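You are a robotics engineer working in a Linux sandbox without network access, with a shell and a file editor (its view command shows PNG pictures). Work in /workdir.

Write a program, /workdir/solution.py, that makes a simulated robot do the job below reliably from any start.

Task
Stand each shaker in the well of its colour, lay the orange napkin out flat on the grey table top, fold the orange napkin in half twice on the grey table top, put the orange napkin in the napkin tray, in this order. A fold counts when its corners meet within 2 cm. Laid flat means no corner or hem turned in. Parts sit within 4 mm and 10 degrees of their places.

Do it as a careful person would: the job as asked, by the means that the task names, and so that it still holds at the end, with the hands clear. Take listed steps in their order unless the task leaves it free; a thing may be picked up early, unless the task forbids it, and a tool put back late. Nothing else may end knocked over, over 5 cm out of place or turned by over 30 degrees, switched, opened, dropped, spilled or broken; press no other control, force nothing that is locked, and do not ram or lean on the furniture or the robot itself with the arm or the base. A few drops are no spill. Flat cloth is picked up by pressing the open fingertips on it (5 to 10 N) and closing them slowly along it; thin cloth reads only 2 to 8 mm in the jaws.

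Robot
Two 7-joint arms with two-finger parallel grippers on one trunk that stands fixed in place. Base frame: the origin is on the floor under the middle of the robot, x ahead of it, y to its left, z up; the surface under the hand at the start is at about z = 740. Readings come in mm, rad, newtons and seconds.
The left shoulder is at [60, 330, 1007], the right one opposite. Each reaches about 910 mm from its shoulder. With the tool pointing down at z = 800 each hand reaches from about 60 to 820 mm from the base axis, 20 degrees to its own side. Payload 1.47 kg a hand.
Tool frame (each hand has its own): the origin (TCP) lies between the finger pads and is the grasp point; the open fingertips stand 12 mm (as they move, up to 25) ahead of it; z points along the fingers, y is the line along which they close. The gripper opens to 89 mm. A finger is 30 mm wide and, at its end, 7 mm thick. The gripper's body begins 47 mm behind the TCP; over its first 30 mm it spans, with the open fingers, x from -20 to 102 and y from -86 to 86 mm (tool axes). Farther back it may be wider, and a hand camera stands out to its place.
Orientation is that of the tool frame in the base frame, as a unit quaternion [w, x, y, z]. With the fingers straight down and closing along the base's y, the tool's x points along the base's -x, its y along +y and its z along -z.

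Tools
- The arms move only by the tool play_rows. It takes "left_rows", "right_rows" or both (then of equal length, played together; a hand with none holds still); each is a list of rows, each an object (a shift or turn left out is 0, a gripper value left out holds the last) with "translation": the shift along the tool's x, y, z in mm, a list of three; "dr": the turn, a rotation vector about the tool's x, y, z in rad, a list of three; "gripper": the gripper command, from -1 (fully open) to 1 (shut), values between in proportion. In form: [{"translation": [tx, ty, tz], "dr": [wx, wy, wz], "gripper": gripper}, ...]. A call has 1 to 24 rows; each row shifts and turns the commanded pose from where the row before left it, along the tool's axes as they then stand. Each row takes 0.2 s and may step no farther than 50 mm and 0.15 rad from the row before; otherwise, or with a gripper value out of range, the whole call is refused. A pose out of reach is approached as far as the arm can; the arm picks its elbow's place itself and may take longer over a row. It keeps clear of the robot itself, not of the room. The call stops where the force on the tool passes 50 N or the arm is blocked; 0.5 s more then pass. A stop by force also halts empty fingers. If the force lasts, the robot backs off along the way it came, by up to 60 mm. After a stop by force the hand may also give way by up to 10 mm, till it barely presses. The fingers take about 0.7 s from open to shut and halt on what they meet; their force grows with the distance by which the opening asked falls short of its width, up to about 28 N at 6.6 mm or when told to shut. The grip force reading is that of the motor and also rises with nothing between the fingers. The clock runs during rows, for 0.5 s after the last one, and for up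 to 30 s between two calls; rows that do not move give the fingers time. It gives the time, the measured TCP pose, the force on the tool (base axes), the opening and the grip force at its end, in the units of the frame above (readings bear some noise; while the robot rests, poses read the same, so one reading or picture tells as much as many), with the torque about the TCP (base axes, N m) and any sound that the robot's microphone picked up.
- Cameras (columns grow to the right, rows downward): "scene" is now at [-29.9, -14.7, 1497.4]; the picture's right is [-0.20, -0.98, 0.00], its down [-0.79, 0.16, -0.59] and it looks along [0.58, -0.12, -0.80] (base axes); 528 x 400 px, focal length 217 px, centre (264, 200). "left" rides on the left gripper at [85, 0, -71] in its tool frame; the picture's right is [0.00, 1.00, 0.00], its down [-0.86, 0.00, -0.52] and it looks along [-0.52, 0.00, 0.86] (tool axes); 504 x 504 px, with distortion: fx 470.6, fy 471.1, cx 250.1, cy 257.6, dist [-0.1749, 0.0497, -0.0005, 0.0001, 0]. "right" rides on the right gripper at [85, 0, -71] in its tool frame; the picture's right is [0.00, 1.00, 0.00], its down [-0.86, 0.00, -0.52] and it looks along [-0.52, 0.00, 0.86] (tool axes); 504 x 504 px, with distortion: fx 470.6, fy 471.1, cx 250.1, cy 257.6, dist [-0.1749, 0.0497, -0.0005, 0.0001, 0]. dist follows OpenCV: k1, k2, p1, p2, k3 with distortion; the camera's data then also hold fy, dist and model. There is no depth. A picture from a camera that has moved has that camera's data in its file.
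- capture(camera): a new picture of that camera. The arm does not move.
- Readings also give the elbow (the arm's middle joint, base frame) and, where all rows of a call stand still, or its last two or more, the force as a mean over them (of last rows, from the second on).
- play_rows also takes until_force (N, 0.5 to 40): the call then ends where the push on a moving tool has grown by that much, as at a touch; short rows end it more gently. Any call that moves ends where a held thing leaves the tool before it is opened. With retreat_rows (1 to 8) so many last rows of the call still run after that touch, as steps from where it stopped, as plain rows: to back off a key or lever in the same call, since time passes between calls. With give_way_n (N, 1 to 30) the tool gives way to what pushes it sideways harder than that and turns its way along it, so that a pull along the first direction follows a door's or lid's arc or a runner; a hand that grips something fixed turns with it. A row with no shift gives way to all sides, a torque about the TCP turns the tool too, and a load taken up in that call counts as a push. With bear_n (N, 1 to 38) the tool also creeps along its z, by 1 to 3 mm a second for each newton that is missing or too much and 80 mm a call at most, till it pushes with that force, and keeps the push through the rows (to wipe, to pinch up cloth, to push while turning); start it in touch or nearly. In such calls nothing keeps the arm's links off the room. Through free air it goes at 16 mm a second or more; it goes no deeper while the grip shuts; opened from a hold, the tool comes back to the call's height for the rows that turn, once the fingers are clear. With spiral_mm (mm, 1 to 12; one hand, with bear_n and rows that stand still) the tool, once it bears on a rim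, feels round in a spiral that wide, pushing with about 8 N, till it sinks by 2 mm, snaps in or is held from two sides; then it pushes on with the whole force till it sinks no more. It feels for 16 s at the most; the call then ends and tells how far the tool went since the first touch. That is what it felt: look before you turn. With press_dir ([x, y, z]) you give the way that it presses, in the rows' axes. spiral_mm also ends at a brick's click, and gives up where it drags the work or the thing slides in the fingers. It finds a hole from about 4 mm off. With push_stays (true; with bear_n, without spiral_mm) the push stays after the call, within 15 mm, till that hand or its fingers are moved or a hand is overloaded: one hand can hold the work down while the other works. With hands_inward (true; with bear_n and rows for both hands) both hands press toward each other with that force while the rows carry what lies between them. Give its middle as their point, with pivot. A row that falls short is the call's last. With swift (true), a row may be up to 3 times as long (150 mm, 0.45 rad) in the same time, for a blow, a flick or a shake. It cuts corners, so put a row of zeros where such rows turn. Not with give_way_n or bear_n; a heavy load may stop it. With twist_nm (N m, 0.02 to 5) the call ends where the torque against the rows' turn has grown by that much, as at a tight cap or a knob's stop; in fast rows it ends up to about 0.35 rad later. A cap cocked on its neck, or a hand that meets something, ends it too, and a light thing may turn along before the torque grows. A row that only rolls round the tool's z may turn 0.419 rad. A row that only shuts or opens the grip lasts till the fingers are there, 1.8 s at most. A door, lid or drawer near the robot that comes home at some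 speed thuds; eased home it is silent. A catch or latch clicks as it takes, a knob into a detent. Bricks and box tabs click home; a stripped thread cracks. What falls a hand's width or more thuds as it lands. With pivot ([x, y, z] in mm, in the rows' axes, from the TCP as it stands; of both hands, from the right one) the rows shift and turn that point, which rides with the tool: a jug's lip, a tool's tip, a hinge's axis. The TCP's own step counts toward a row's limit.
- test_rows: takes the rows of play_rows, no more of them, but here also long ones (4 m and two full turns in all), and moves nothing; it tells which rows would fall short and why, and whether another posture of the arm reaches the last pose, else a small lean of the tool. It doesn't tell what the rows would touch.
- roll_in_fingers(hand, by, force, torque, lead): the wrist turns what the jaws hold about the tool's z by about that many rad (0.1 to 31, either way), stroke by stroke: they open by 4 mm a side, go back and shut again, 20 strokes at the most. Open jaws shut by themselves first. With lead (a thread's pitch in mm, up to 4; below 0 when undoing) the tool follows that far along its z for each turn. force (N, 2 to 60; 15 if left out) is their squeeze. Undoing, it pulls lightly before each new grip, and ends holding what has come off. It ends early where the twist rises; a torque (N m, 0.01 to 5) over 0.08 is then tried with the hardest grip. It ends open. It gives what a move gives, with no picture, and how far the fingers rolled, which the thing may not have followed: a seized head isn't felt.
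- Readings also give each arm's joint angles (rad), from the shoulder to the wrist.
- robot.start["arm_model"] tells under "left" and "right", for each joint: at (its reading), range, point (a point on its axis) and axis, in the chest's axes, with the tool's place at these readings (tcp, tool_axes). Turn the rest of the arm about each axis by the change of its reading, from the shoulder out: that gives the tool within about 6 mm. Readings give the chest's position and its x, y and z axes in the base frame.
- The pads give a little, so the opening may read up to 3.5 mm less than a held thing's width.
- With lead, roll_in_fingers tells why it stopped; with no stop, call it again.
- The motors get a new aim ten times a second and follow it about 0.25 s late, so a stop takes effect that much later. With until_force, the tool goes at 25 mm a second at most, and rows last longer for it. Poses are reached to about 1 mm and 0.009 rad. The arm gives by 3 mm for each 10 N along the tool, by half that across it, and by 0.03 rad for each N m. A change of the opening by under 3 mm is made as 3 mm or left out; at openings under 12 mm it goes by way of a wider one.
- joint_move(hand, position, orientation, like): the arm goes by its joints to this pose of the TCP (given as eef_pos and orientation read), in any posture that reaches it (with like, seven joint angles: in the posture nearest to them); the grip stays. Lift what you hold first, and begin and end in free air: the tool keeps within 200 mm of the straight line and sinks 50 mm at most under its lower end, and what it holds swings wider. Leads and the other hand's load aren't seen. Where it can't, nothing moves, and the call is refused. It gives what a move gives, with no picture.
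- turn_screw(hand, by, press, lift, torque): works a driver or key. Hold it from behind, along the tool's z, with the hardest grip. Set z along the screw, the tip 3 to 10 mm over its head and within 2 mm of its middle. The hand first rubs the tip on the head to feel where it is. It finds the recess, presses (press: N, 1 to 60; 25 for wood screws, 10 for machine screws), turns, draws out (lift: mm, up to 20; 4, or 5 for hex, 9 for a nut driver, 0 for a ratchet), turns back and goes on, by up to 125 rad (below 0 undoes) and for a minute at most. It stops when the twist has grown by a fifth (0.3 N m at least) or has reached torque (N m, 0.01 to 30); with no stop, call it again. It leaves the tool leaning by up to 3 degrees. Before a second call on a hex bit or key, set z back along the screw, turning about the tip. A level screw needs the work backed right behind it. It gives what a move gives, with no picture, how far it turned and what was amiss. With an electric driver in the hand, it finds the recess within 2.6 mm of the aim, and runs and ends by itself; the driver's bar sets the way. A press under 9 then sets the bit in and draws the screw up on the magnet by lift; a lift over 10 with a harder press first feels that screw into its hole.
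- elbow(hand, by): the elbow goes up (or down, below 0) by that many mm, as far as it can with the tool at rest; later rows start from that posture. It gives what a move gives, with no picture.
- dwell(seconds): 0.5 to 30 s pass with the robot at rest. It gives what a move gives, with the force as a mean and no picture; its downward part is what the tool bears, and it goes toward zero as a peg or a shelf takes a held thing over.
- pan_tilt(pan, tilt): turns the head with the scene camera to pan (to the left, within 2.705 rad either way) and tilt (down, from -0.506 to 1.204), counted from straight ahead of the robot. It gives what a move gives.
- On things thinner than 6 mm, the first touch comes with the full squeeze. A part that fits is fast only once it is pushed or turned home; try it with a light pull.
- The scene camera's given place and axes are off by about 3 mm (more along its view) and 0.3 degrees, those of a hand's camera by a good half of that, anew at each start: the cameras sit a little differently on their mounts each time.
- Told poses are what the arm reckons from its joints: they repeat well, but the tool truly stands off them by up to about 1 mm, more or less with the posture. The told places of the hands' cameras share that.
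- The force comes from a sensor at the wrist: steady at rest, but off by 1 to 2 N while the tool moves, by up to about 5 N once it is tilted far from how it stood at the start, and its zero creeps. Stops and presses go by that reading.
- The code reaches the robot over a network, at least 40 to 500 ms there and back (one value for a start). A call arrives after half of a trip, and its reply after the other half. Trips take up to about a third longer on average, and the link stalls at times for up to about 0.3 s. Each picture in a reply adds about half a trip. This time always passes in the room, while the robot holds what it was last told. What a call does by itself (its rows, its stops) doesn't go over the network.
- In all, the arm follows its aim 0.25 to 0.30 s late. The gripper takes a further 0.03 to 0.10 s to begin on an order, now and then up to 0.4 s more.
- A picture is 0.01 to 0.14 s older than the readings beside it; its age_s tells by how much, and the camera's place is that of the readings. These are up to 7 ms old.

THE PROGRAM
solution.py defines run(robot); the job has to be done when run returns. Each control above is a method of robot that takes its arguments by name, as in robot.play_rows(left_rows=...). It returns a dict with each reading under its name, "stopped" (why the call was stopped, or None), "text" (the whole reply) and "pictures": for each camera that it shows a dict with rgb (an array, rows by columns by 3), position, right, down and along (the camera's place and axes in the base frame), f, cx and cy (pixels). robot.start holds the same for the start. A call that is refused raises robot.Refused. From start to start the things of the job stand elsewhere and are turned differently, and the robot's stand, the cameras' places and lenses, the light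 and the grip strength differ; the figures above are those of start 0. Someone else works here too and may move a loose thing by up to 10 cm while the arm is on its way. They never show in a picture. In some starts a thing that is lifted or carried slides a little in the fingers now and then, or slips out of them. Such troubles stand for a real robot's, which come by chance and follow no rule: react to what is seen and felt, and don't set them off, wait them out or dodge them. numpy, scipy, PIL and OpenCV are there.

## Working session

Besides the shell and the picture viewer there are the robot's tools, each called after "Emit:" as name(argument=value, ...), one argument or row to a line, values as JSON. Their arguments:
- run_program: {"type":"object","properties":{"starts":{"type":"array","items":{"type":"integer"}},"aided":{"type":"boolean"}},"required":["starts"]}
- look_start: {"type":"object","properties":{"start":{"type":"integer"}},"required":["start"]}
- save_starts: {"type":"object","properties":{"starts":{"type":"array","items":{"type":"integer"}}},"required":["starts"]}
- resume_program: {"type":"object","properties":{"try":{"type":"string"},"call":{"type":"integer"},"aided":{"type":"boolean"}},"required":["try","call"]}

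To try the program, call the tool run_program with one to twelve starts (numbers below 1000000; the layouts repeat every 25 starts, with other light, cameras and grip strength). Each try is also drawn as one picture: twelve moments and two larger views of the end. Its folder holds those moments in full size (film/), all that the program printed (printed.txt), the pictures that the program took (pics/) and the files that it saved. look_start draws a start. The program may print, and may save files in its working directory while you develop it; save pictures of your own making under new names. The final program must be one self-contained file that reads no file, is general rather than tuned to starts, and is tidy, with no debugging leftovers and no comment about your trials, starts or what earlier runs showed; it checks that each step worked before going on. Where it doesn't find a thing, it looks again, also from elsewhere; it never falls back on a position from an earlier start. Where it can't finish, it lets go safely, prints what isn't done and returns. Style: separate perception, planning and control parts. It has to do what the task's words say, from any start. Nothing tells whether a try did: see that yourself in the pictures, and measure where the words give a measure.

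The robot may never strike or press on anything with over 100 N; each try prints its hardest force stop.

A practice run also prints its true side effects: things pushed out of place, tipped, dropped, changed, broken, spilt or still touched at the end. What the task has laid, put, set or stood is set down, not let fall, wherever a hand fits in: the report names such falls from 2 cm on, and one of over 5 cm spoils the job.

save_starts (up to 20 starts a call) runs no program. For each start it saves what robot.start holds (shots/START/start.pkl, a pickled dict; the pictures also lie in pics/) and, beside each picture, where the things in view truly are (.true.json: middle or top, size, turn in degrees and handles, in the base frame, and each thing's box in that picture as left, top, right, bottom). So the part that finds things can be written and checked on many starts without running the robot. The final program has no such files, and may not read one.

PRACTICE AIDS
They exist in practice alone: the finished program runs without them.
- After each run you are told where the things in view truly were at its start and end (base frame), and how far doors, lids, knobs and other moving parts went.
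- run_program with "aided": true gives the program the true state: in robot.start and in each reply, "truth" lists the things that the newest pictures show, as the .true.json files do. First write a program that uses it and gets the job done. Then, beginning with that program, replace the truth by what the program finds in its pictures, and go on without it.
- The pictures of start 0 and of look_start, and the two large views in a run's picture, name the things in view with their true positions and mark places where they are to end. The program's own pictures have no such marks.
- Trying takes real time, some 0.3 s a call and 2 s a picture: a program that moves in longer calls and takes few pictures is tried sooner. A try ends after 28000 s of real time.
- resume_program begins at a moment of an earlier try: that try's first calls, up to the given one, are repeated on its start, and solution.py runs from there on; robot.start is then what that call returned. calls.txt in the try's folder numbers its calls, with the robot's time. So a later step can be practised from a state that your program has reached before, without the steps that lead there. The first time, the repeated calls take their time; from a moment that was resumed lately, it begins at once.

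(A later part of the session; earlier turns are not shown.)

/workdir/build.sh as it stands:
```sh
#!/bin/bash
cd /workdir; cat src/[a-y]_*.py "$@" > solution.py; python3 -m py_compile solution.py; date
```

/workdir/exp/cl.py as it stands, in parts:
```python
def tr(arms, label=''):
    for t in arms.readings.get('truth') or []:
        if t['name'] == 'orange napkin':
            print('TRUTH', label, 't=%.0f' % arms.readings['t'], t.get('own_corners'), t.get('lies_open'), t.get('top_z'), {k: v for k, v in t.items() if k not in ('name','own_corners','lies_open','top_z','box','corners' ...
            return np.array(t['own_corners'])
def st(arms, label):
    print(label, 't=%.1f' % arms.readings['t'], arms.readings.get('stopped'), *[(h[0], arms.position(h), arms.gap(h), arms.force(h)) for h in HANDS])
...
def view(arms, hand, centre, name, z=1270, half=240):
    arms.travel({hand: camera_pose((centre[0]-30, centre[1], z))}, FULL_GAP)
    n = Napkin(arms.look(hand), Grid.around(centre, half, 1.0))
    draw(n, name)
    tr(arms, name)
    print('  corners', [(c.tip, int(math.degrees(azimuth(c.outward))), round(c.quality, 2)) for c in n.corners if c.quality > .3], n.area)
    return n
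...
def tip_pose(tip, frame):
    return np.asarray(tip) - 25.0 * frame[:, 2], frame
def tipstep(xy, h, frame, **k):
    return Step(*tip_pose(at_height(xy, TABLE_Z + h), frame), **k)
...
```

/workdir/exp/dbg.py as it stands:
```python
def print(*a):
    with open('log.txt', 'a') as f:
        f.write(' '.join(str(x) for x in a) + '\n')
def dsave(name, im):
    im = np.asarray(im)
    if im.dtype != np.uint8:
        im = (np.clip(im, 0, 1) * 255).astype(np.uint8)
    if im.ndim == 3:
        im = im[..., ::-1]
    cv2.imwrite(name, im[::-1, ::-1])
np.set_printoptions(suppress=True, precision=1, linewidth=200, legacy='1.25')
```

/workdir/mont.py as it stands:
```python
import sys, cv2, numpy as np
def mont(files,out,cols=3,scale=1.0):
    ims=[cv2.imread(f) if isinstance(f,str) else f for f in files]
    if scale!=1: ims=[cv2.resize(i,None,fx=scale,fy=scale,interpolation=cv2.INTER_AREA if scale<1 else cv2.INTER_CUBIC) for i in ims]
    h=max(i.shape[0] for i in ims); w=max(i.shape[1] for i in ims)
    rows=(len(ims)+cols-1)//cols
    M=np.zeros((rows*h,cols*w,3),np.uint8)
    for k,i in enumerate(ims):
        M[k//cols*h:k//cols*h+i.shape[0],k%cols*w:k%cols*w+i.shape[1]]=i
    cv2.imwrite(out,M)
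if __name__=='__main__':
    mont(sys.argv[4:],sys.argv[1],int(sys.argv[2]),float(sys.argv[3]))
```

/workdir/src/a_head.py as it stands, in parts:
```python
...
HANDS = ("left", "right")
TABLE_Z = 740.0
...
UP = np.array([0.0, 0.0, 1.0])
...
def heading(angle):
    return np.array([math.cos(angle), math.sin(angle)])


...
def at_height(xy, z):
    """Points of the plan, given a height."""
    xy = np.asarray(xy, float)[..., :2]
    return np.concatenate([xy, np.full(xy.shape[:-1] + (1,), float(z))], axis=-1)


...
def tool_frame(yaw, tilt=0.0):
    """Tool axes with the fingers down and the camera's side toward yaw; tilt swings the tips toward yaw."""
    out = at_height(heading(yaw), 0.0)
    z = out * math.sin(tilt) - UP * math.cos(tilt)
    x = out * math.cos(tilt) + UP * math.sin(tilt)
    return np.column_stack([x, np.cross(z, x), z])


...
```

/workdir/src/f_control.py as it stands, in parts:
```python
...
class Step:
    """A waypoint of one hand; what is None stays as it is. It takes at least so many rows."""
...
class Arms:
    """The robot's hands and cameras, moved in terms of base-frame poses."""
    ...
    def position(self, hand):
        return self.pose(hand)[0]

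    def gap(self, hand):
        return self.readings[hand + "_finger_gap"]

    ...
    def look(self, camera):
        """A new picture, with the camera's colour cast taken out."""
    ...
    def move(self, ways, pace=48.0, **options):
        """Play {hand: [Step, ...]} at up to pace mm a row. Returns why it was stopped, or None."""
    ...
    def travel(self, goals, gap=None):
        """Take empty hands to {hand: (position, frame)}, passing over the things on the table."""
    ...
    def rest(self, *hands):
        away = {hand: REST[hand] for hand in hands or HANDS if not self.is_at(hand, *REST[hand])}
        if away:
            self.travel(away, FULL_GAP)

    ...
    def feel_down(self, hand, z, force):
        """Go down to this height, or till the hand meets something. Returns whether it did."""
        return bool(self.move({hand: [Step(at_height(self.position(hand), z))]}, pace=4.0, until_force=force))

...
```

View /workdir/runs/012_start2/film.png

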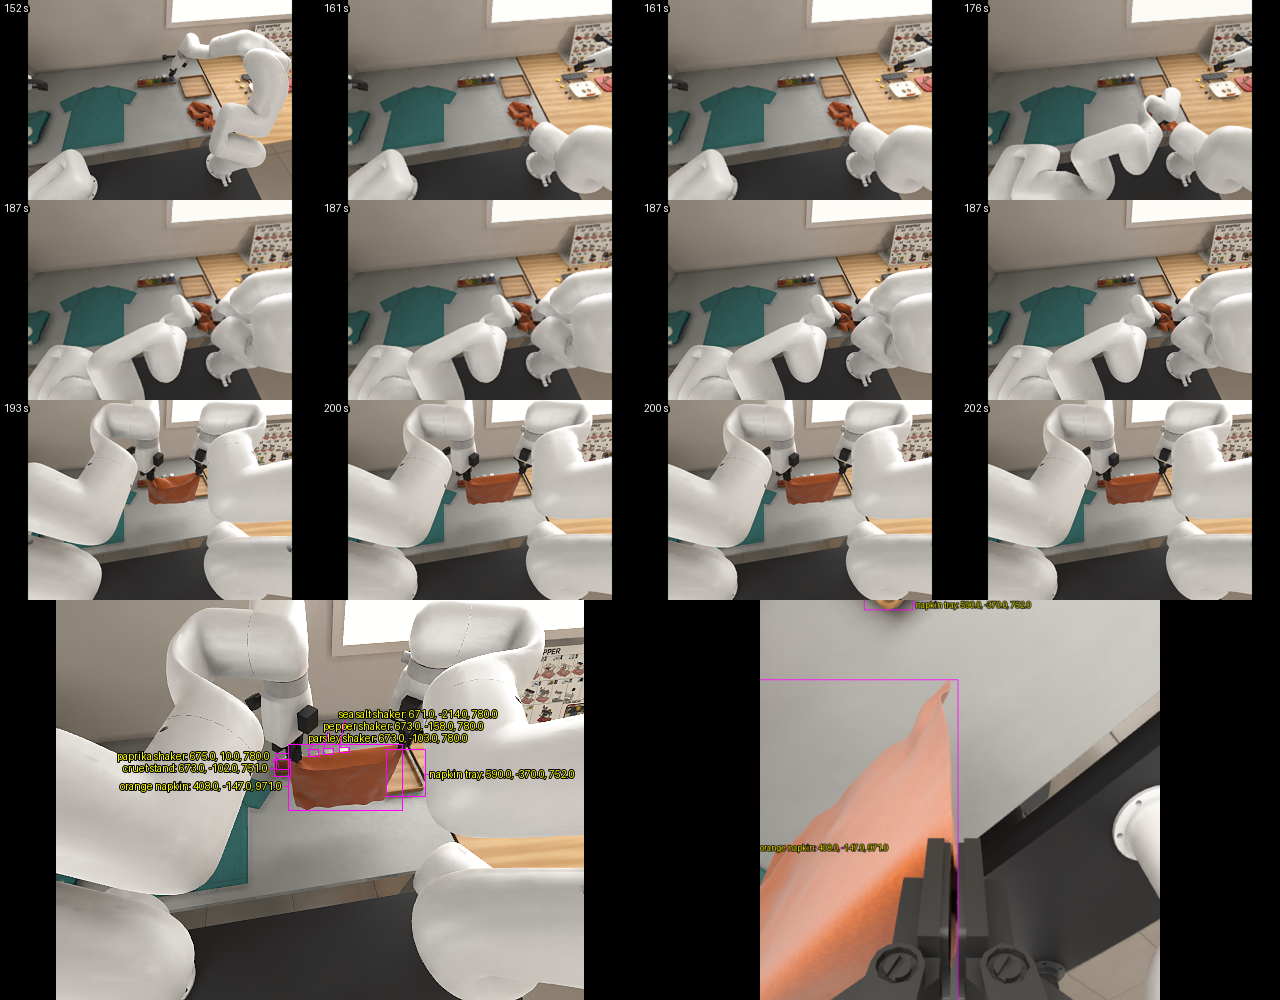

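```bash
cd /workdir; cat > exp/e6.py <<'E'
def both(x, y, h, sep, yaw=45):
    return {'left': tipstep((x, y + sep / 2), h, tool_frame(math.radians(yaw))), 'right': tipstep((x, y - sep / 2), h, tool_frame(math.radians(-yaw)))}
def play(arms, seq, pace, **k):
    return arms.move({h: [s[h] for s in seq] for h in seq[0]}, pace=pace, **k)
def run(robot):
    arms = Arms(robot)
    y = -80
    play(arms, [both(540, y, 260, 240)], 30)
    arms.look('scene'); tr(arms)
    play(arms, [both(530, y, 235, 240), both(330, y, 30, 240), both(290, y, 4, 240)], 20)
    st(arms, 'laid')
    arms.look('scene'); tr(arms)
    arms.look('left'); arms.look('right')
    arms.move({h: [Step(gap=18), Step(gap=40)] for h in HANDS})
    st(arms, 'open')
    arms.look('left'); arms.look('right'); tr(arms)
    arms.move({h: [Step(arms.position(h) + 40 * UP)] for h in HANDS}, pace=15)
    arms.rest('left')
    view(arms, 'right', (410, y), 'v1.png')
E
./build.sh exp/dbg.py exp/cl.py exp/e6.py
```

```text
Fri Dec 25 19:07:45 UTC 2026
```

Emit:
resume_program(
  try="012_start2",
  call=110,
  aided=true,
)

```text
start 2: the program ran to its end; ended at 223 s after 13 calls; force stops 0; side effects: none; picture: runs/013_start2/film.png
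truly, at the start (base frame, mm): cruet stand middle [673.0, -102.0, 751.0], turned -91.0 degrees; paprika shaker middle [475.0, 7.0, 772.0], turned -10.0 degrees; garlic shaker middle [466.0, -67.0, 772.0], turned 72.0 degrees; parsley shaker middle [473.0, -139.0, 772.0], turned -88.0 degrees; pepper shaker middle [772.0, -175.0, 772.0], turned 21.0 degrees; sea salt shaker middle [578.0, -206.0, 772.0], turned -91.0 degrees; orange napkin middle [344.0, -351.0, 756.0], its own corners [[287.0, -282.0, 742.0], [277.0, -430.0, 743.0], [402.0, -436.0, 741.0], [391.0, -257.0, 741.0]], 36% lying open; grey table top top [580.0, 175.0, 740.0], turned 90.0 degrees; napkin tray top [590.0, -370.0, 745.0], turned -90.0 degrees; napkin tray middle [590.0, -370.0, 752.0], turned -90.0 degrees; teal t-shirt middle [491.0, 310.0, 742.0], its own corners (two of the hem, then the upper outer ends) [[259.0, 144.0, 742.0], [259.0, 477.0, 742.0], [606.0, 563.0, 743.0], [606.0, 58.0, 743.0]], the middle of its top edge [694.0, 310.0, 742.0], 100% lying open
truly, at the end (base frame, mm): cruet stand middle [673.0, -102.0, 751.0], turned -91.0 degrees; paprika shaker middle [675.0, 10.0, 780.0], turned 11.0 degrees; garlic shaker middle [674.0, -47.0, 780.0], turned 94.0 degrees; parsley shaker middle [673.0, -103.0, 780.0], turned -43.0 degrees; pepper shaker middle [673.0, -158.0, 780.0], turned 75.0 degrees; sea salt shaker middle [671.0, -214.0, 780.0], turned -34.0 degrees; orange napkin middle [389.0, -76.0, 741.0], its own corners [[260.0, 49.0, 741.0], [267.0, -204.0, 748.0], [529.0, -211.0, 741.0], [519.0, 62.0, 744.0]], 97% lying open; grey table top top [580.0, 175.0, 740.0], turned 90.0 degrees; napkin tray top [590.0, -370.0, 745.0], turned -90.0 degrees; teal t-shirt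 middle [491.0, 310.0, 742.0], its own corners (two of the hem, then the upper outer ends) [[259.0, 144.0, 742.0], [259.0, 477.0, 742.0], [606.0, 563.0, 743.0], [606.0, 58.0, 743.0]], the middle of its top edge [694.0, 310.0, 742.0], 100% lying open
```

```bash
cd /workdir; cat runs/013_start2/log.txt; ls runs/013_start2/pics; tail -3 runs/013_start2/calls.txt; python3 mont.py m0.png 3 0.9 runs/013_start2/pics/*t.png runs/013_start2/v1.png
```

```text
TRUTH  t=204 [[520.0, 45.0, 999.0], [528.0, -192.0, 1005.0], [546.0, -208.0, 770.0], [559.0, 54.0, 780.0]] 0.17 1011.0 {}
laid t=209.5 None ('l', array([291.6,  41.1, 767.7]), 1.6, array([ 0. , -0.6,  0. ])) ('r', array([ 290.8, -201.4,  768.7]), 2.0, array([-0.4,  0.4, -0.3]))
TRUTH  t=210 [[272.0, 44.0, 741.0], [280.0, -190.0, 750.0], [529.0, -210.0, 741.0], [519.0, 62.0, 744.0]] 0.94 756.0 {}
open t=212.9 None ('l', array([292. ,  41.1, 767.9]), 39.6, array([-0.2, -0.2, -0.3])) ('r', array([ 291.2, -201.2,  768. ]), 40.0, array([-0.5, -0.1, -0.5]))
TRUTH  t=213 [[262.0, 48.0, 741.0], [267.0, -204.0, 748.0], [529.0, -211.0, 741.0], [519.0, 62.0, 744.0]] 0.96 753.0 {}
TRUTH v1.png t=222 [[260.0, 49.0, 741.0], [267.0, -204.0, 748.0], [529.0, -211.0, 741.0], [519.0, 62.0, 744.0]] 0.97 753.0 {}
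  corners [(array([ 529., -207.]), -44, 1.0), (array([519. ,  65.4]), 45, 0.99)] 72717.0
140_right.json
140_right.png
142_scene.json
142_scene.png
144_scene.json
144_scene.png
145_left.json
145_left.png
146_right.json
146_right.png
148_left.json
148_left.png
149_right.json
149_right.png
154_right.json
154_right.png
121 219.0 s play_rows
122 221.9 s play_rows
123 222.3 s capture
```

View /workdir/m0.png

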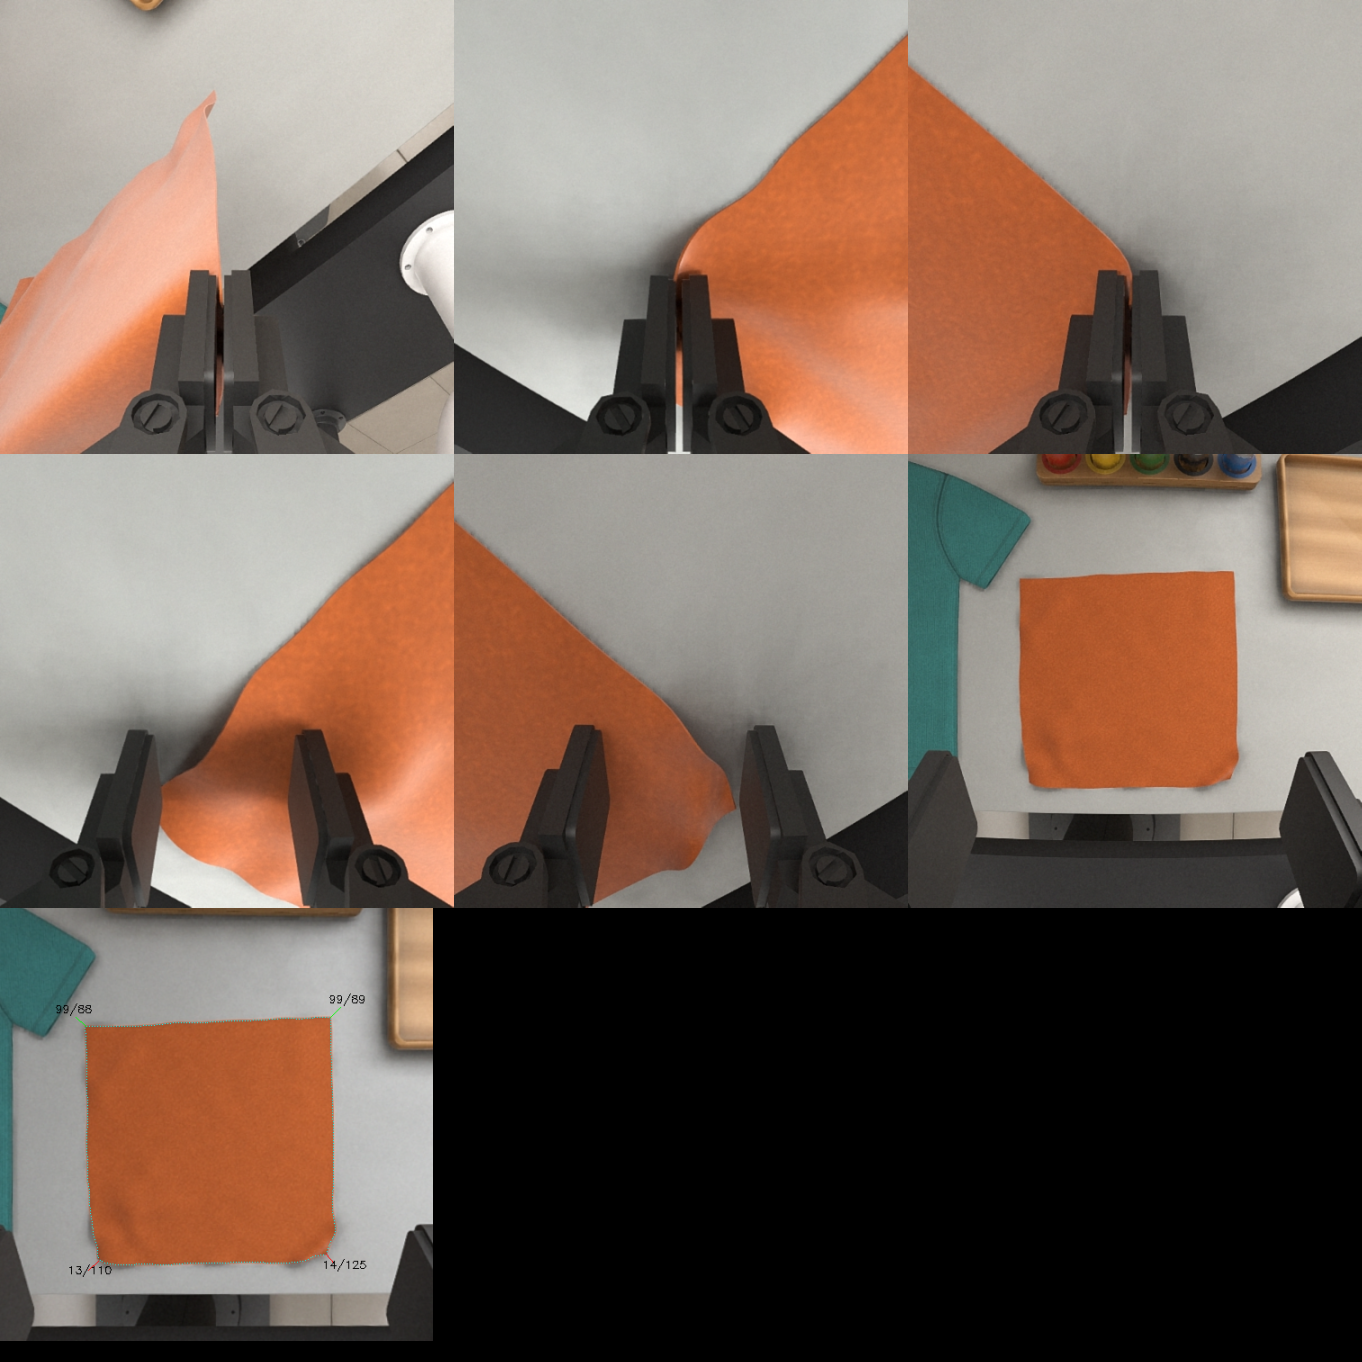

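```bash
cd /workdir; python3 - <<'E'
import cv2
im=cv2.imread('runs/013_start2/pics/154_right.png')
a=cv2.resize(im[290:390,110:210],None,fx=6,fy=6,interpolation=cv2.INTER_CUBIC)
b=cv2.resize(im[290:390,280:380],None,fx=6,fy=6,interpolation=cv2.INTER_CUBIC)
cv2.imwrite('m0.png',cv2.hconcat([a,b]))
E
ls runs/013_start2/film; cat runs/013_start2/printed.txt; tail -16 runs/013_start2/calls.txt
```

```text
00_152s.png
01_161s.png
02_161s.png
03_176s.png
04_187s.png
05_198s.png
06_198s.png
07_204s.png
08_210s.png
09_222s.png
10_222s.png
11_223s.png
108 200.2 s capture
109 200.7 s capture
110 201.3 s capture
111 203.6 s play_rows
112 203.9 s capture
113 209.5 s play_rows
114 209.9 s capture
115 210.4 s capture
116 211.0 s capture
117 212.9 s play_rows
118 213.2 s capture
119 213.8 s capture
120 215.5 s play_rows
121 219.0 s play_rows
122 221.9 s play_rows
123 222.3 s capture
```

View /workdir/m0.png

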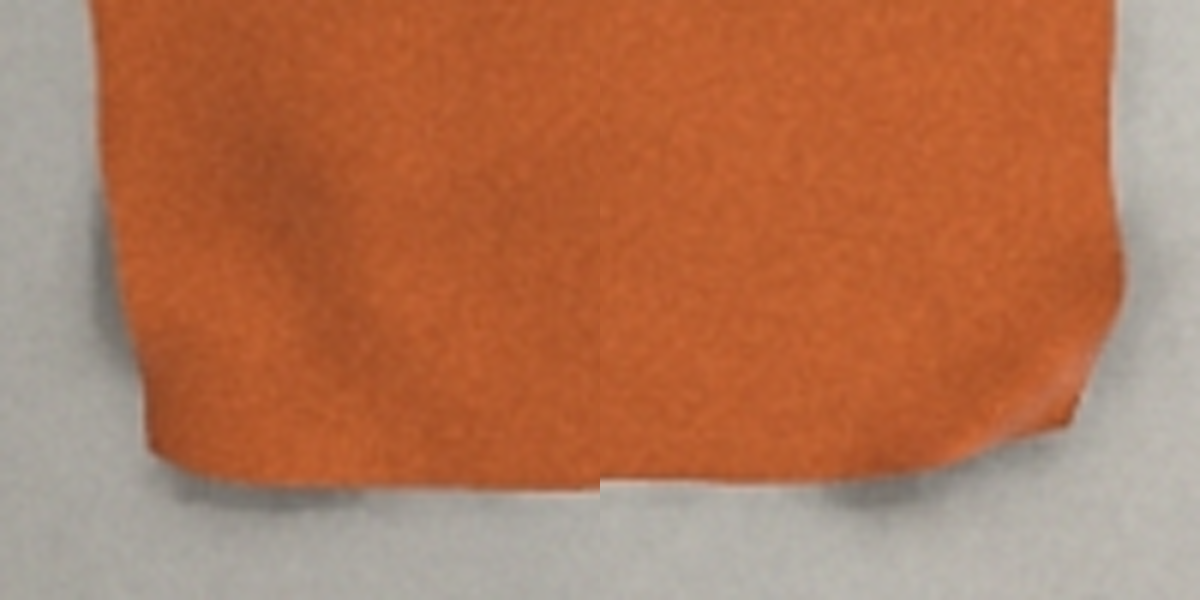

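```bash
cd /workdir; cat >> exp/cl.py <<'E'
def both(x, y, h, sep, yaw=45):
    return {'left': tipstep((x, y + sep / 2), h, tool_frame(math.radians(yaw))), 'right': tipstep((x, y - sep / 2), h, tool_frame(math.radians(-yaw)))}
def play(arms, seq, pace, **k):
    return arms.move({h: [s[h] for s in seq] for h in seq[0]}, pace=pace, **k)
E
cat > exp/e7.py <<'E'
def run(robot):
    arms = Arms(robot)
    f = tool_frame(math.radians(45))
    p = np.array([276., -198.])
    arms.travel({'right': tip_pose(at_height(p, 765), f)}, 0.0)
    arms.look('right')
    arms.feel_down('right', 755, 3.0)
    arms.move({'right': [Step(rows=6)]}, bear_n=10.0)
    st(arms, 'press')
    arms.look('right'); tr(arms, 'pressing')
    arms.move({'right': [tipstep(p, 25, f), Step(rows=3)]})
    arms.look('right'); tr(arms, 'after press')
    # stretch with open fingers
    f = tool_frame(math.radians(45))
    p = np.array([260., 49.]) - 17 * heading(math.radians(135))
    arms.travel({'left': tip_pose(at_height(p, 765), f)}, 20.0)
    arms.look('left')
    arms.feel_down('left', 755, 3.0)
    arms.move({'left': [Step(rows=2), Step(arms.position('left')[:3] + 5 * at_height(heading(math.radians(135)), 0), gap=30.0, rows=3), Step(arms.position('left')[:3] + 10 * at_height(heading(math.radians(135)), 0), gap=40.0, rows=3), Step(rows=2)]}, bear_n=6.0)
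    st(arms, 'stretch')
    arms.look('left'); tr(arms, 'stretching')
    arms.move({'left': [Step(arms.position('left') + 25 * UP), Step(rows=3)]})
    arms.look('left'); tr(arms, 'after stretch')
    arms.rest('left')
    view(arms, 'right', (400, -80), 'v1.png')
E
./build.sh exp/dbg.py exp/cl.py exp/e7.py
```

```text
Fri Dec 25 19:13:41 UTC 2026
```

Emit:
resume_program(
  try="013_start2",
  call=123,
  aided=true,
)

```text
start 2: the program ran to its end; ended at 253 s after 17 calls; force stops 0; side effects: none; picture: runs/014_start2/film.png
truly, at the start (base frame, mm): cruet stand middle [673.0, -102.0, 751.0], turned -91.0 degrees; paprika shaker middle [475.0, 7.0, 772.0], turned -10.0 degrees; garlic shaker middle [466.0, -67.0, 772.0], turned 72.0 degrees; parsley shaker middle [473.0, -139.0, 772.0], turned -88.0 degrees; pepper shaker middle [772.0, -175.0, 772.0], turned 21.0 degrees; sea salt shaker middle [578.0, -206.0, 772.0], turned -91.0 degrees; orange napkin middle [344.0, -351.0, 756.0], its own corners [[287.0, -282.0, 742.0], [277.0, -430.0, 743.0], [402.0, -436.0, 741.0], [391.0, -257.0, 741.0]], 36% lying open; grey table top top [580.0, 175.0, 740.0], turned 90.0 degrees; napkin tray top [590.0, -370.0, 745.0], turned -90.0 degrees; napkin tray middle [590.0, -370.0, 752.0], turned -90.0 degrees; teal t-shirt middle [491.0, 310.0, 742.0], its own corners (two of the hem, then the upper outer ends) [[259.0, 144.0, 742.0], [259.0, 477.0, 742.0], [606.0, 563.0, 743.0], [606.0, 58.0, 743.0]], the middle of its top edge [694.0, 310.0, 742.0], 100% lying open
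truly, at the end (base frame, mm): cruet stand middle [673.0, -102.0, 751.0], turned -91.0 degrees; paprika shaker middle [675.0, 10.0, 780.0], turned 11.0 degrees; garlic shaker middle [674.0, -47.0, 780.0], turned 94.0 degrees; parsley shaker middle [673.0, -103.0, 780.0], turned -43.0 degrees; pepper shaker middle [673.0, -158.0, 780.0], turned 75.0 degrees; sea salt shaker middle [671.0, -214.0, 780.0], turned -34.0 degrees; orange napkin middle [389.0, -77.0, 741.0], its own corners [[252.0, 53.0, 741.0], [262.0, -211.0, 745.0], [529.0, -211.0, 741.0], [519.0, 62.0, 744.0]], 98% lying open; grey table top top [580.0, 175.0, 740.0], turned 90.0 degrees; napkin tray top [590.0, -370.0, 745.0], turned -90.0 degrees; teal t-shirt middle [491.0, 310.0, 742.0], its own corners (two of the hem, then the upper outer ends) [[259.0, 144.0, 742.0], [259.0, 477.0, 742.0], [606.0, 563.0, 743.0], [606.0, 58.0, 743.0]], the middle of its top edge [694.0, 310.0, 742.0], 100% lying open
```

```bash
cd /workdir; R=runs/014_start2; cat $R/log.txt; ls $R/pics; tail -3 $R/calls.txt; python3 mont.py m0.png 4 0.8 $R/pics/*t.png $R/v1.png
```

```text
press t=230.6 None ('l', array([ 363.6,  400.9, 1124.5]), 88.8, array([-0.1, -0.2, -0.2])) ('r', array([ 275.8, -197.4,  765.4]), 0.0, array([-1.3, -0.7, 11.3]))
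TRUTH pressing t=231 [[260.0, 49.0, 741.0], [263.0, -208.0, 740.0], [529.0, -211.0, 741.0], [519.0, 62.0, 744.0]] 0.97 750.0 {}
TRUTH after press t=233 [[260.0, 49.0, 741.0], [262.0, -211.0, 745.0], [529.0, -211.0, 741.0], [519.0, 62.0, 744.0]] 0.97 750.0 {}
stretch t=242.8 None ('l', array([266.9,  42.3, 765.3]), 40.0, array([ 0.6, -1.2,  6.1])) ('r', array([ 275. , -198.9,  786.5]), 0.0, array([-0.6,  0.3, -0.8]))
TRUTH stretching t=243 [[254.0, 53.0, 741.0], [262.0, -211.0, 745.0], [529.0, -211.0, 741.0], [519.0, 62.0, 744.0]] 0.97 753.0 {}
TRUTH after stretch t=245 [[252.0, 53.0, 741.0], [262.0, -211.0, 745.0], [529.0, -211.0, 741.0], [519.0, 62.0, 744.0]] 0.98 750.0 {}
TRUTH v1.png t=252 [[252.0, 53.0, 741.0], [262.0, -211.0, 745.0], [529.0, -211.0, 741.0], [519.0, 62.0, 744.0]] 0.98 750.0 {}
  corners [(array([ 262. , -207.7]), -134, 0.48), (array([ 529.1, -206.6]), -42, 0.94), (array([519. ,  65.2]), 45, 1.0), (array([253.1,  55. ]), 137, 0.96)] 73040.0
156_right.json
156_right.png
159_right.json
159_right.png
162_right.json
162_right.png
164_right.json
164_right.png
166_left.json
166_left.png
170_left.json
170_left.png
172_left.json
172_left.png
175_right.json
175_right.png
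138 249.1 s play_rows
139 252.0 s play_rows
140 252.4 s capture
```

View /workdir/m0.png

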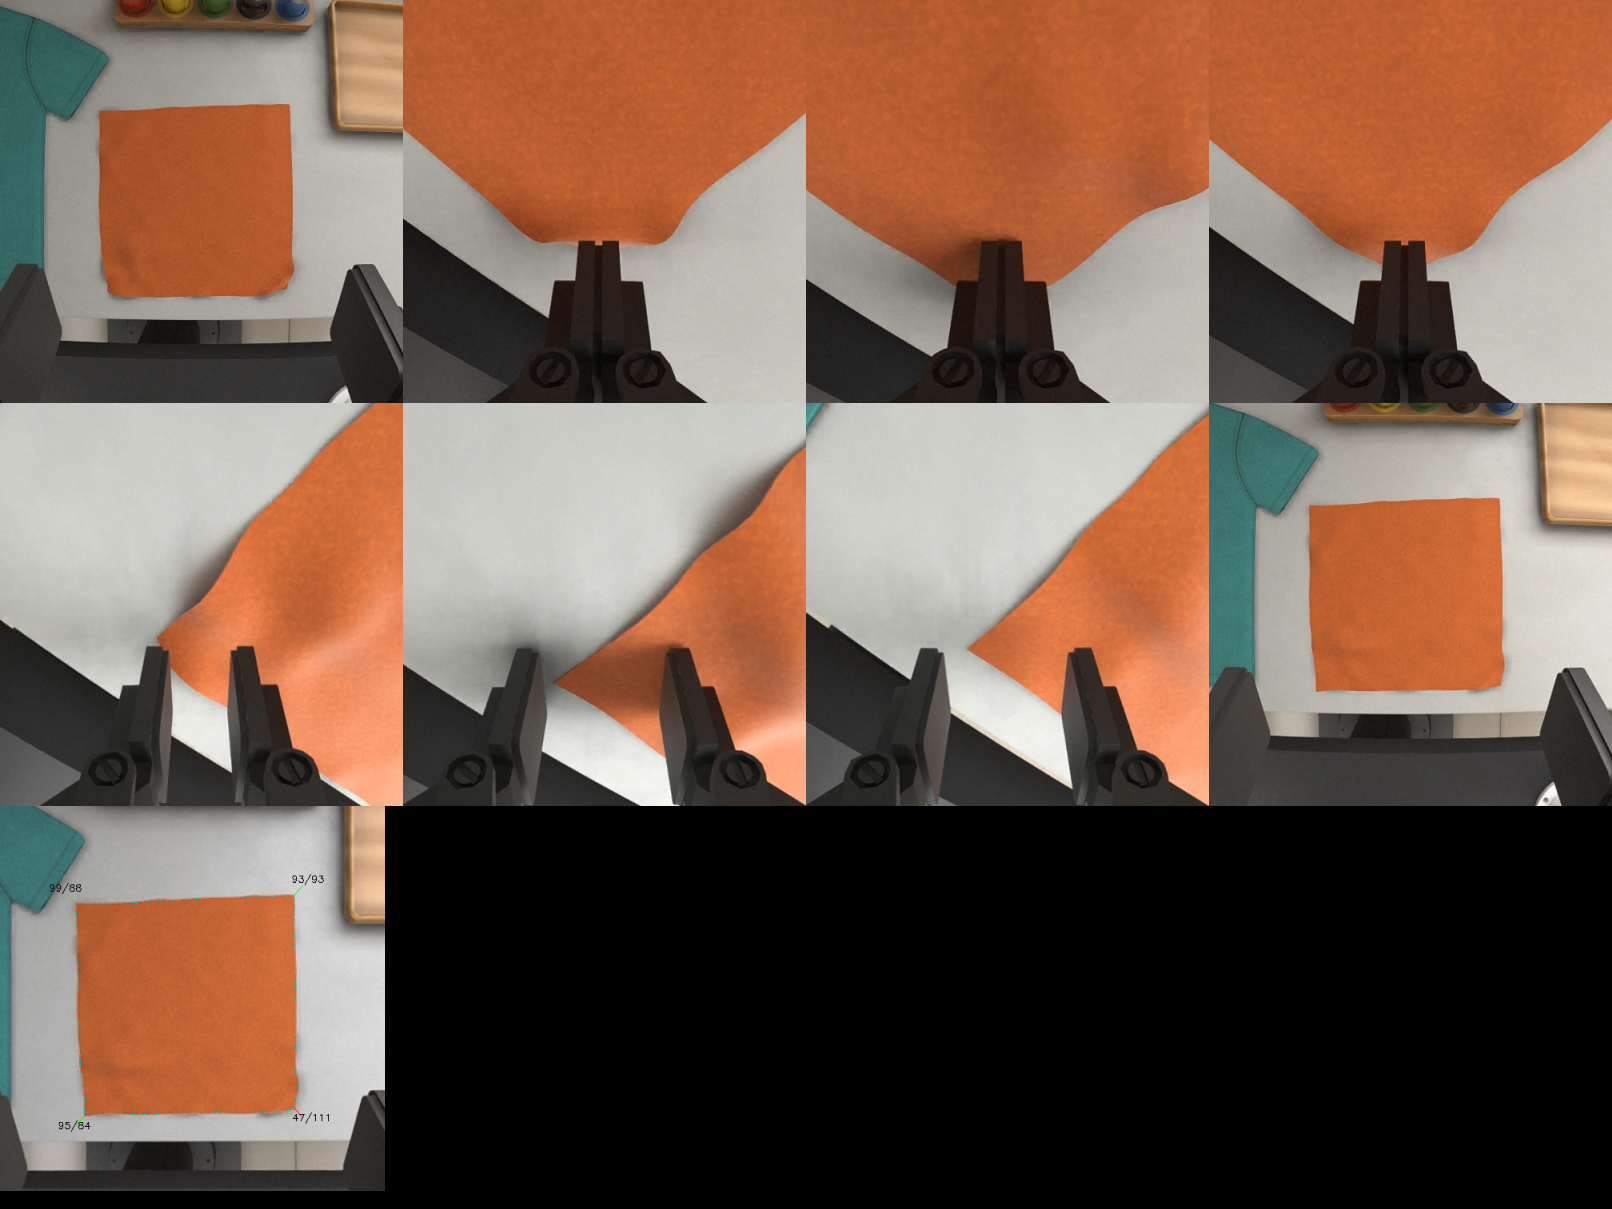

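```bash
cd /workdir; cat >> exp/cl.py <<'E'
def pinch2(arms, grips, gap=30.0, force=7.0, n=4):
    # grips: {hand: (P, out, yaw)}; the inner finger stays at P
    arms.travel({h: tip_pose(at_height(P + out * gap / 2, TABLE_Z + 20), tool_frame(yaw)) for h, (P, out, yaw) in grips.items()}, gap)
    for h, (P, out, yaw) in grips.items():
        arms.move({h: [tipstep(P + out * gap / 2, 8, tool_frame(yaw))]})
        arms.feel_down(h, TABLE_Z + 15, 3.0)
        st(arms, 'touch')
        z = arms.position(h)[2]
        arms.move({h: [Step(rows=3)] + [Step(at_height(P + out * max(g, 2) / 2, z), gap=g, rows=2) for g in np.linspace(gap, 0, n + 1)[1:]] + [Step(rows=4)]}, bear_n=force)
        st(arms, 'pinched')
        arms.move({h: [Step(arms.position(h) + 4 * UP)]})
def arc(P, Q, yaw0, yaw1, apex, h1, n=8):
    out = []
    for k in range(1, n + 1):
        a = math.pi * k / n
        s = (1 - math.cos(a)) / 2
        s = 0.6 * s + 0.4 * k / n
        out.append(tipstep(P + s * (Q - P), apex * math.sin(a) + h1 * k / n, tool_frame(yaw0 + (yaw1 - yaw0) * k / n)))
    return out
E
cat > exp/e8.py <<'E'
def run(robot):
    arms = Arms(robot)
    c0, c1, c2, c3 = np.array([[252., 53], [262, -211], [529, -211], [519, 62]])
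    R = math.radians
    PL, PR = c0 - 30 * heading(R(135)), c1 + [28, 18]
    QL, QR = c3 - 30 * heading(R(45)), c2 + [-28, 18]
    pinch2(arms, {'left': (PL, heading(R(135)), R(45)), 'right': (PR, heading(R(180)), R(-90))})
    arms.look('left'); arms.look('right'); tr(arms, 'pinched')
    arms.move({'left': arc(PL, QL, R(45), R(135), 90, 8), 'right': arc(PR, QR, R(-90), R(-90), 90, 8)}, pace=18)
    st(arms, 'folded')
    arms.look('left'); arms.look('right'); tr(arms, 'folded')
    arms.move({h: [Step(gap=12), Step(gap=26)] for h in HANDS})
    arms.look('left'); arms.look('right'); tr(arms, 'opened')
    arms.move({'left': [tipstep(QL, 4, tool_frame(R(135))), tipstep(QL + 45 * heading(R(45)), 4, tool_frame(R(135)))],
               'right': [tipstep(QR, 4, tool_frame(R(-90))), tipstep(QR + [45, 0], 4, tool_frame(R(-90)))]}, pace=8)
    st(arms, 'combed')
    arms.look('left'); arms.look('right'); tr(arms, 'combed')
    arms.move({h: [Step(arms.position(h) + 40 * UP)] for h in HANDS}, pace=15)
    arms.rest('left')
    view(arms, 'right', (440, -80), 'v1.png')
E
./build.sh exp/dbg.py exp/cl.py exp/e8.py
```

```text
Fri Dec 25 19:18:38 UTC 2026
```

Emit:
resume_program(
  try="014_start2",
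  call=140,
  aided=true,
)

```text
start 2: the program ran to its end; ended at 298 s after 24 calls; force stops 0; side effects: none; picture: runs/015_start2/film.png
truly, at the start (base frame, mm): cruet stand middle [673.0, -102.0, 751.0], turned -91.0 degrees; paprika shaker middle [475.0, 7.0, 772.0], turned -10.0 degrees; garlic shaker middle [466.0, -67.0, 772.0], turned 72.0 degrees; parsley shaker middle [473.0, -139.0, 772.0], turned -88.0 degrees; pepper shaker middle [772.0, -175.0, 772.0], turned 21.0 degrees; sea salt shaker middle [578.0, -206.0, 772.0], turned -91.0 degrees; orange napkin middle [344.0, -351.0, 756.0], its own corners [[287.0, -282.0, 742.0], [277.0, -430.0, 743.0], [402.0, -436.0, 741.0], [391.0, -257.0, 741.0]], 36% lying open; grey table top top [580.0, 175.0, 740.0], turned 90.0 degrees; napkin tray top [590.0, -370.0, 745.0], turned -90.0 degrees; napkin tray middle [590.0, -370.0, 752.0], turned -90.0 degrees; teal t-shirt middle [491.0, 310.0, 742.0], its own corners (two of the hem, then the upper outer ends) [[259.0, 144.0, 742.0], [259.0, 477.0, 742.0], [606.0, 563.0, 743.0], [606.0, 58.0, 743.0]], the middle of its top edge [694.0, 310.0, 742.0], 100% lying open
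truly, at the end (base frame, mm): cruet stand middle [673.0, -102.0, 751.0], turned -91.0 degrees; paprika shaker middle [675.0, 10.0, 780.0], turned 11.0 degrees; garlic shaker middle [674.0, -47.0, 780.0], turned 94.0 degrees; parsley shaker middle [673.0, -103.0, 780.0], turned -43.0 degrees; pepper shaker middle [673.0, -158.0, 780.0], turned 75.0 degrees; sea salt shaker middle [671.0, -214.0, 780.0], turned -34.0 degrees; orange napkin middle [443.0, -104.0, 744.0], its own corners [[302.0, -51.0, 741.0], [481.0, -209.0, 755.0], [574.0, -208.0, 741.0], [500.0, 54.0, 744.0]], 64% lying open; grey table top top [580.0, 175.0, 740.0], turned 90.0 degrees; napkin tray top [590.0, -370.0, 745.0], turned -90.0 degrees; teal t-shirt middle [491.0, 310.0, 742.0], its own corners (two of the hem, then the upper outer ends) [[259.0, 144.0, 742.0], [259.0, 477.0, 742.0], [606.0, 563.0, 743.0], [606.0, 58.0, 743.0]], the middle of its top edge [694.0, 310.0, 742.0], 100% lying open
```

```bash
cd /workdir; R=runs/015_start2; cat $R/log.txt; tail -3 $R/calls.txt; python3 mont.py m0.png 5 0.7 $(ls $R/pics/*t.png | tail -n +2) $R/v1.png
```

```text
touch t=259.3 stopped in row 4 (left hand): the force on the tool changed by as much as was asked; the commanded pose now lies on the row's line, as far along as the tool got ('l', array([263.7,  41.9, 766.4]), 29.6, array([-0.3, -0.4,  0.4])) ('r', array([ 276.2, -195. ,  785.3]), 29.6, array([-0.6,  0.3, -0.6]))
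pinched t=263.2 None ('l', array([273. ,  33.2, 765.9]), 0.0, array([-0.3,  0.4,  5. ])) ('r', array([ 276.1, -195. ,  785.3]), 29.6, array([-0.5,  0.5, -0.8]))
touch t=267.1 stopped in row 4 (right hand): the force on the tool changed by as much as was asked; the commanded pose now lies on the row's line, as far along as the tool got ('l', array([272.9,  32.6, 767.2]), 0.0, array([-0.3, -0.2, -0.5])) ('r', array([ 275.3, -193. ,  766.2]), 29.6, array([-0.3,  0.4,  0.5]))
pinched t=271.0 None ('l', array([272.8,  32.5, 767.2]), 0.0, array([-0.2, -0.2, -0.5])) ('r', array([ 289.9, -192.1,  765.8]), 1.6, array([-0.1,  0.6,  3.6]))
TRUTH pinched t=272 [[256.0, 48.0, 741.0], [276.0, -206.0, 743.0], [526.0, -214.0, 741.0], [520.0, 59.0, 744.0]] 0.95 752.0 {}
folded t=278.9 None ('l', array([498. ,  41.3, 772.5]), 0.0, array([ 0.1, -0.2, -0.4])) ('r', array([ 502.2, -193.2,  772.7]), 1.2, array([-0.3,  0.5, -0.4]))
TRUTH folded t=279 [[304.0, -54.0, 741.0], [487.0, -205.0, 754.0], [571.0, -211.0, 741.0], [500.0, 54.0, 744.0]] 0.62 764.0 {}
TRUTH opened t=282 [[302.0, -51.0, 741.0], [477.0, -204.0, 756.0], [571.0, -211.0, 741.0], [500.0, 54.0, 744.0]] 0.63 764.0 {}
combed t=285.1 None ('l', array([529.8,  73. , 769.1]), 26.0, array([-0.2, -0.4, -0.4])) ('r', array([ 546.1, -192.8,  769.1]), 26.0, array([-0.3,  0.4, -0.5]))
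TRUTH combed t=285 [[302.0, -51.0, 741.0], [481.0, -209.0, 755.0], [574.0, -208.0, 741.0], [500.0, 54.0, 744.0]] 0.64 763.0 {}
TRUTH v1.png t=297 [[302.0, -51.0, 741.0], [481.0, -209.0, 755.0], [574.0, -208.0, 741.0], [500.0, 54.0, 744.0]] 0.64 763.0 {}
  corners [(array([303. , -48.6]), -178, 0.54), (array([ 443.4, -241.9]), -117, 0.85), (array([ 574.3, -204.4]), -30, 1.0), (array([500.1,  57.7]), 59, 0.98)] 46833.0
162 292.9 s play_rows
163 296.8 s play_rows
164 297.2 s capture
```

View /workdir/m0.png

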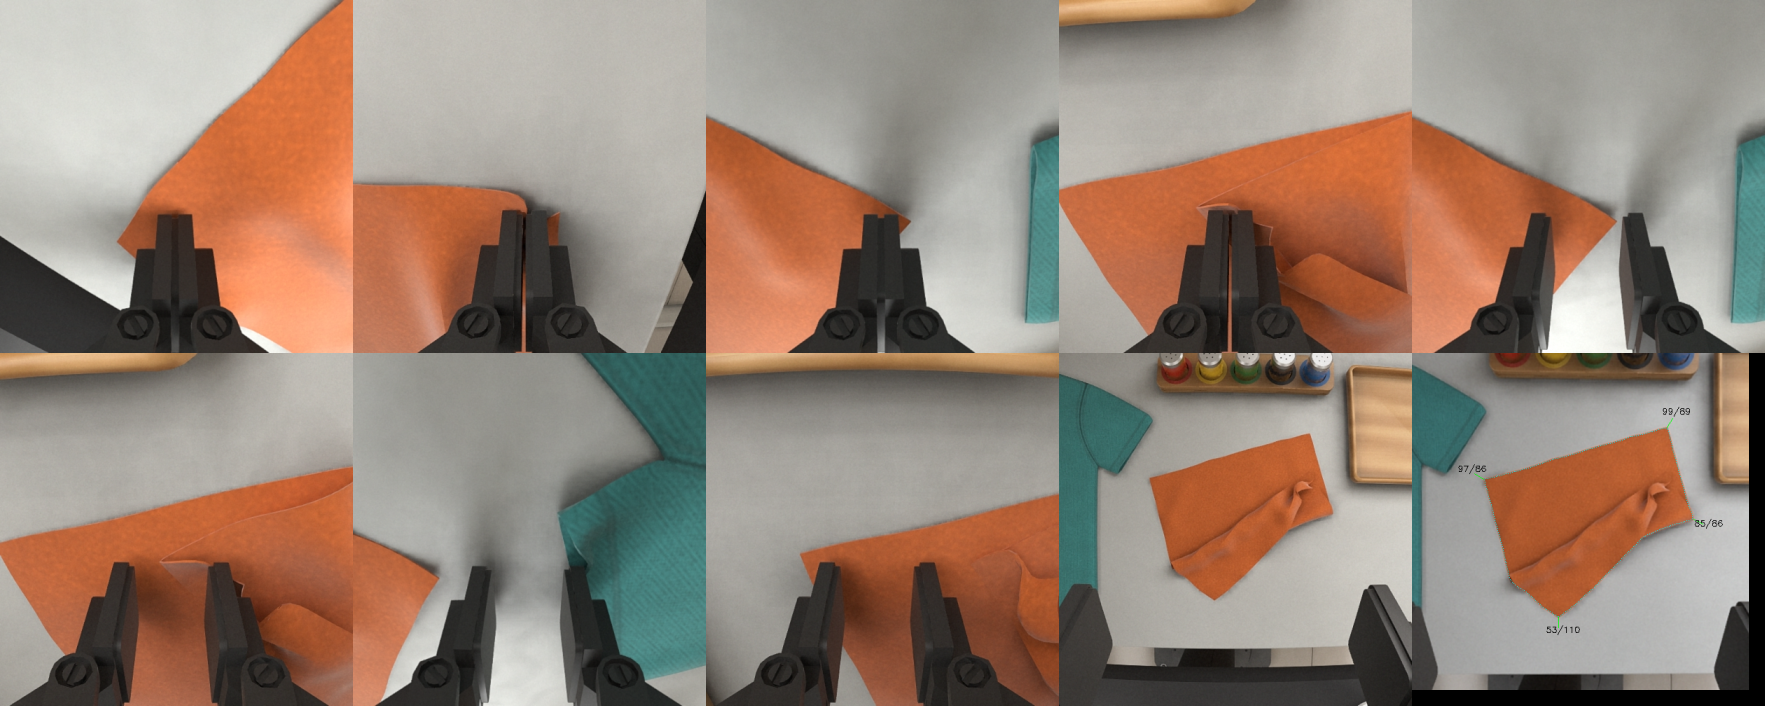

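```bash
cd /workdir; cat > exp/e8.py <<'E'
def run(robot):
    arms = Arms(robot)
    c0, c1, c2, c3 = np.array([[252., 53], [262, -211], [529, -211], [519, 62]])
    R = math.radians
    PL, PR = c0 - 42 * heading(R(135)), c1 + [36, 18]
    QL, QR = c3 - 42 * heading(R(45)), c2 + [-36, 18]
    pinch2(arms, {'left': (PL, heading(R(135)), R(45)), 'right': (PR, heading(R(180)), R(-90))}, gap=28.0)
    arms.look('left'); arms.look('right'); tr(arms, 'pinched')
    if min(arms.gap(h) for h in HANDS) < 0.7: return
    arms.move({'left': arc(PL, QL, R(45), R(135), 85, 8), 'right': arc(PR, QR, R(-90), R(-90), 85, 8)}, pace=18)
    st(arms, 'folded')
    arms.look('left'); arms.look('right'); tr(arms, 'folded')
    arms.move({h: [Step(gap=12), Step(gap=26)] for h in HANDS})
    arms.look('left'); arms.look('right'); tr(arms, 'opened')
    arms.move({'left': [tipstep(QL, 4, tool_frame(R(135))), tipstep(QL + 45 * heading(R(45)), 4, tool_frame(R(135)))],
               'right': [tipstep(QR, 4, tool_frame(R(-90))), tipstep(QR + [45, 0], 4, tool_frame(R(-90)))]}, pace=8)
    st(arms, 'combed')
    arms.look('left'); arms.look('right'); tr(arms, 'combed')
    arms.move({h: [Step(arms.position(h) + 40 * UP)] for h in HANDS}, pace=15)
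    arms.rest('left')
    view(arms, 'right', (440, -80), 'v1.png', 1150)
E
./build.sh exp/dbg.py exp/cl.py exp/e8.py
```

```text
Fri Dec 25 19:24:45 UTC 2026
```

Emit:
resume_program(
  try="014_start2",
  call=140,
  aided=true,
)

```text
start 2: the program ran to its end; ended at 274 s after 11 calls; force stops 0; side effects: table napkin is still touched; picture: runs/016_start2/film.png
truly, at the start (base frame, mm): cruet stand middle [673.0, -102.0, 751.0], turned -91.0 degrees; paprika shaker middle [475.0, 7.0, 772.0], turned -10.0 degrees; garlic shaker middle [466.0, -67.0, 772.0], turned 72.0 degrees; parsley shaker middle [473.0, -139.0, 772.0], turned -88.0 degrees; pepper shaker middle [772.0, -175.0, 772.0], turned 21.0 degrees; sea salt shaker middle [578.0, -206.0, 772.0], turned -91.0 degrees; orange napkin middle [344.0, -351.0, 756.0], its own corners [[287.0, -282.0, 742.0], [277.0, -430.0, 743.0], [402.0, -436.0, 741.0], [391.0, -257.0, 741.0]], 36% lying open; grey table top top [580.0, 175.0, 740.0], turned 90.0 degrees; napkin tray top [590.0, -370.0, 745.0], turned -90.0 degrees; napkin tray middle [590.0, -370.0, 752.0], turned -90.0 degrees; teal t-shirt middle [491.0, 310.0, 742.0], its own corners (two of the hem, then the upper outer ends) [[259.0, 144.0, 742.0], [259.0, 477.0, 742.0], [606.0, 563.0, 743.0], [606.0, 58.0, 743.0]], the middle of its top edge [694.0, 310.0, 742.0], 100% lying open
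truly, at the end (base frame, mm): cruet stand middle [673.0, -102.0, 751.0], turned -91.0 degrees; paprika shaker middle [675.0, 10.0, 780.0], turned 11.0 degrees; garlic shaker middle [674.0, -47.0, 780.0], turned 94.0 degrees; parsley shaker middle [673.0, -103.0, 780.0], turned -43.0 degrees; pepper shaker middle [673.0, -158.0, 780.0], turned 75.0 degrees; sea salt shaker middle [671.0, -214.0, 780.0], turned -34.0 degrees; orange napkin middle [386.0, -83.0, 741.0], its own corners [[246.0, 43.0, 741.0], [284.0, -213.0, 741.0], [525.0, -217.0, 741.0], [515.0, 56.0, 744.0]], 94% lying open; grey table top top [580.0, 175.0, 740.0], turned 90.0 degrees; napkin tray top [590.0, -370.0, 745.0], turned -90.0 degrees; napkin tray middle [590.0, -370.0, 752.0], turned -90.0 degrees; teal t-shirt middle [491.0, 310.0, 742.0], its own corners (two of the hem, then the upper outer ends) [[259.0, 144.0, 742.0], [259.0, 477.0, 742.0], [606.0, 563.0, 743.0], [606.0, 58.0, 743.0]], the middle of its top edge [694.0, 310.0, 742.0], 100% lying open
```

```bash
cd /workdir; R=runs/016_start2; cut -c1-260 $R/log.txt | grep -v touch; tail -3 $R/calls.txt; python3 mont.py m0.png 5 0.7 $(ls $R/pics/*t.png | tail -n +2)
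```

```text
pinched t=263.3 None ('l', array([281.1,  24.2, 765.9]), 0.0, array([-1. ,  1.1,  7.6])) ('r', array([ 285.3, -194.2,  785.1]), 27.6, array([-0.5,  0.4, -0.6]))
pinched t=271.1 None ('l', array([280.8,  24.3, 767. ]), 0.0, array([ 0. , -0.1, -0.5])) ('r', array([ 297.4, -192.8,  765.6]), 2.0, array([-1.2,  0.9,  3.9]))
TRUTH pinched t=272 [[246.0, 43.0, 741.0], [284.0, -213.0, 741.0], [525.0, -217.0, 741.0], [515.0, 56.0, 744.0]] 0.94 761.0 {}
149 272.2 s play_rows
150 272.6 s capture
151 273.1 s capture
```

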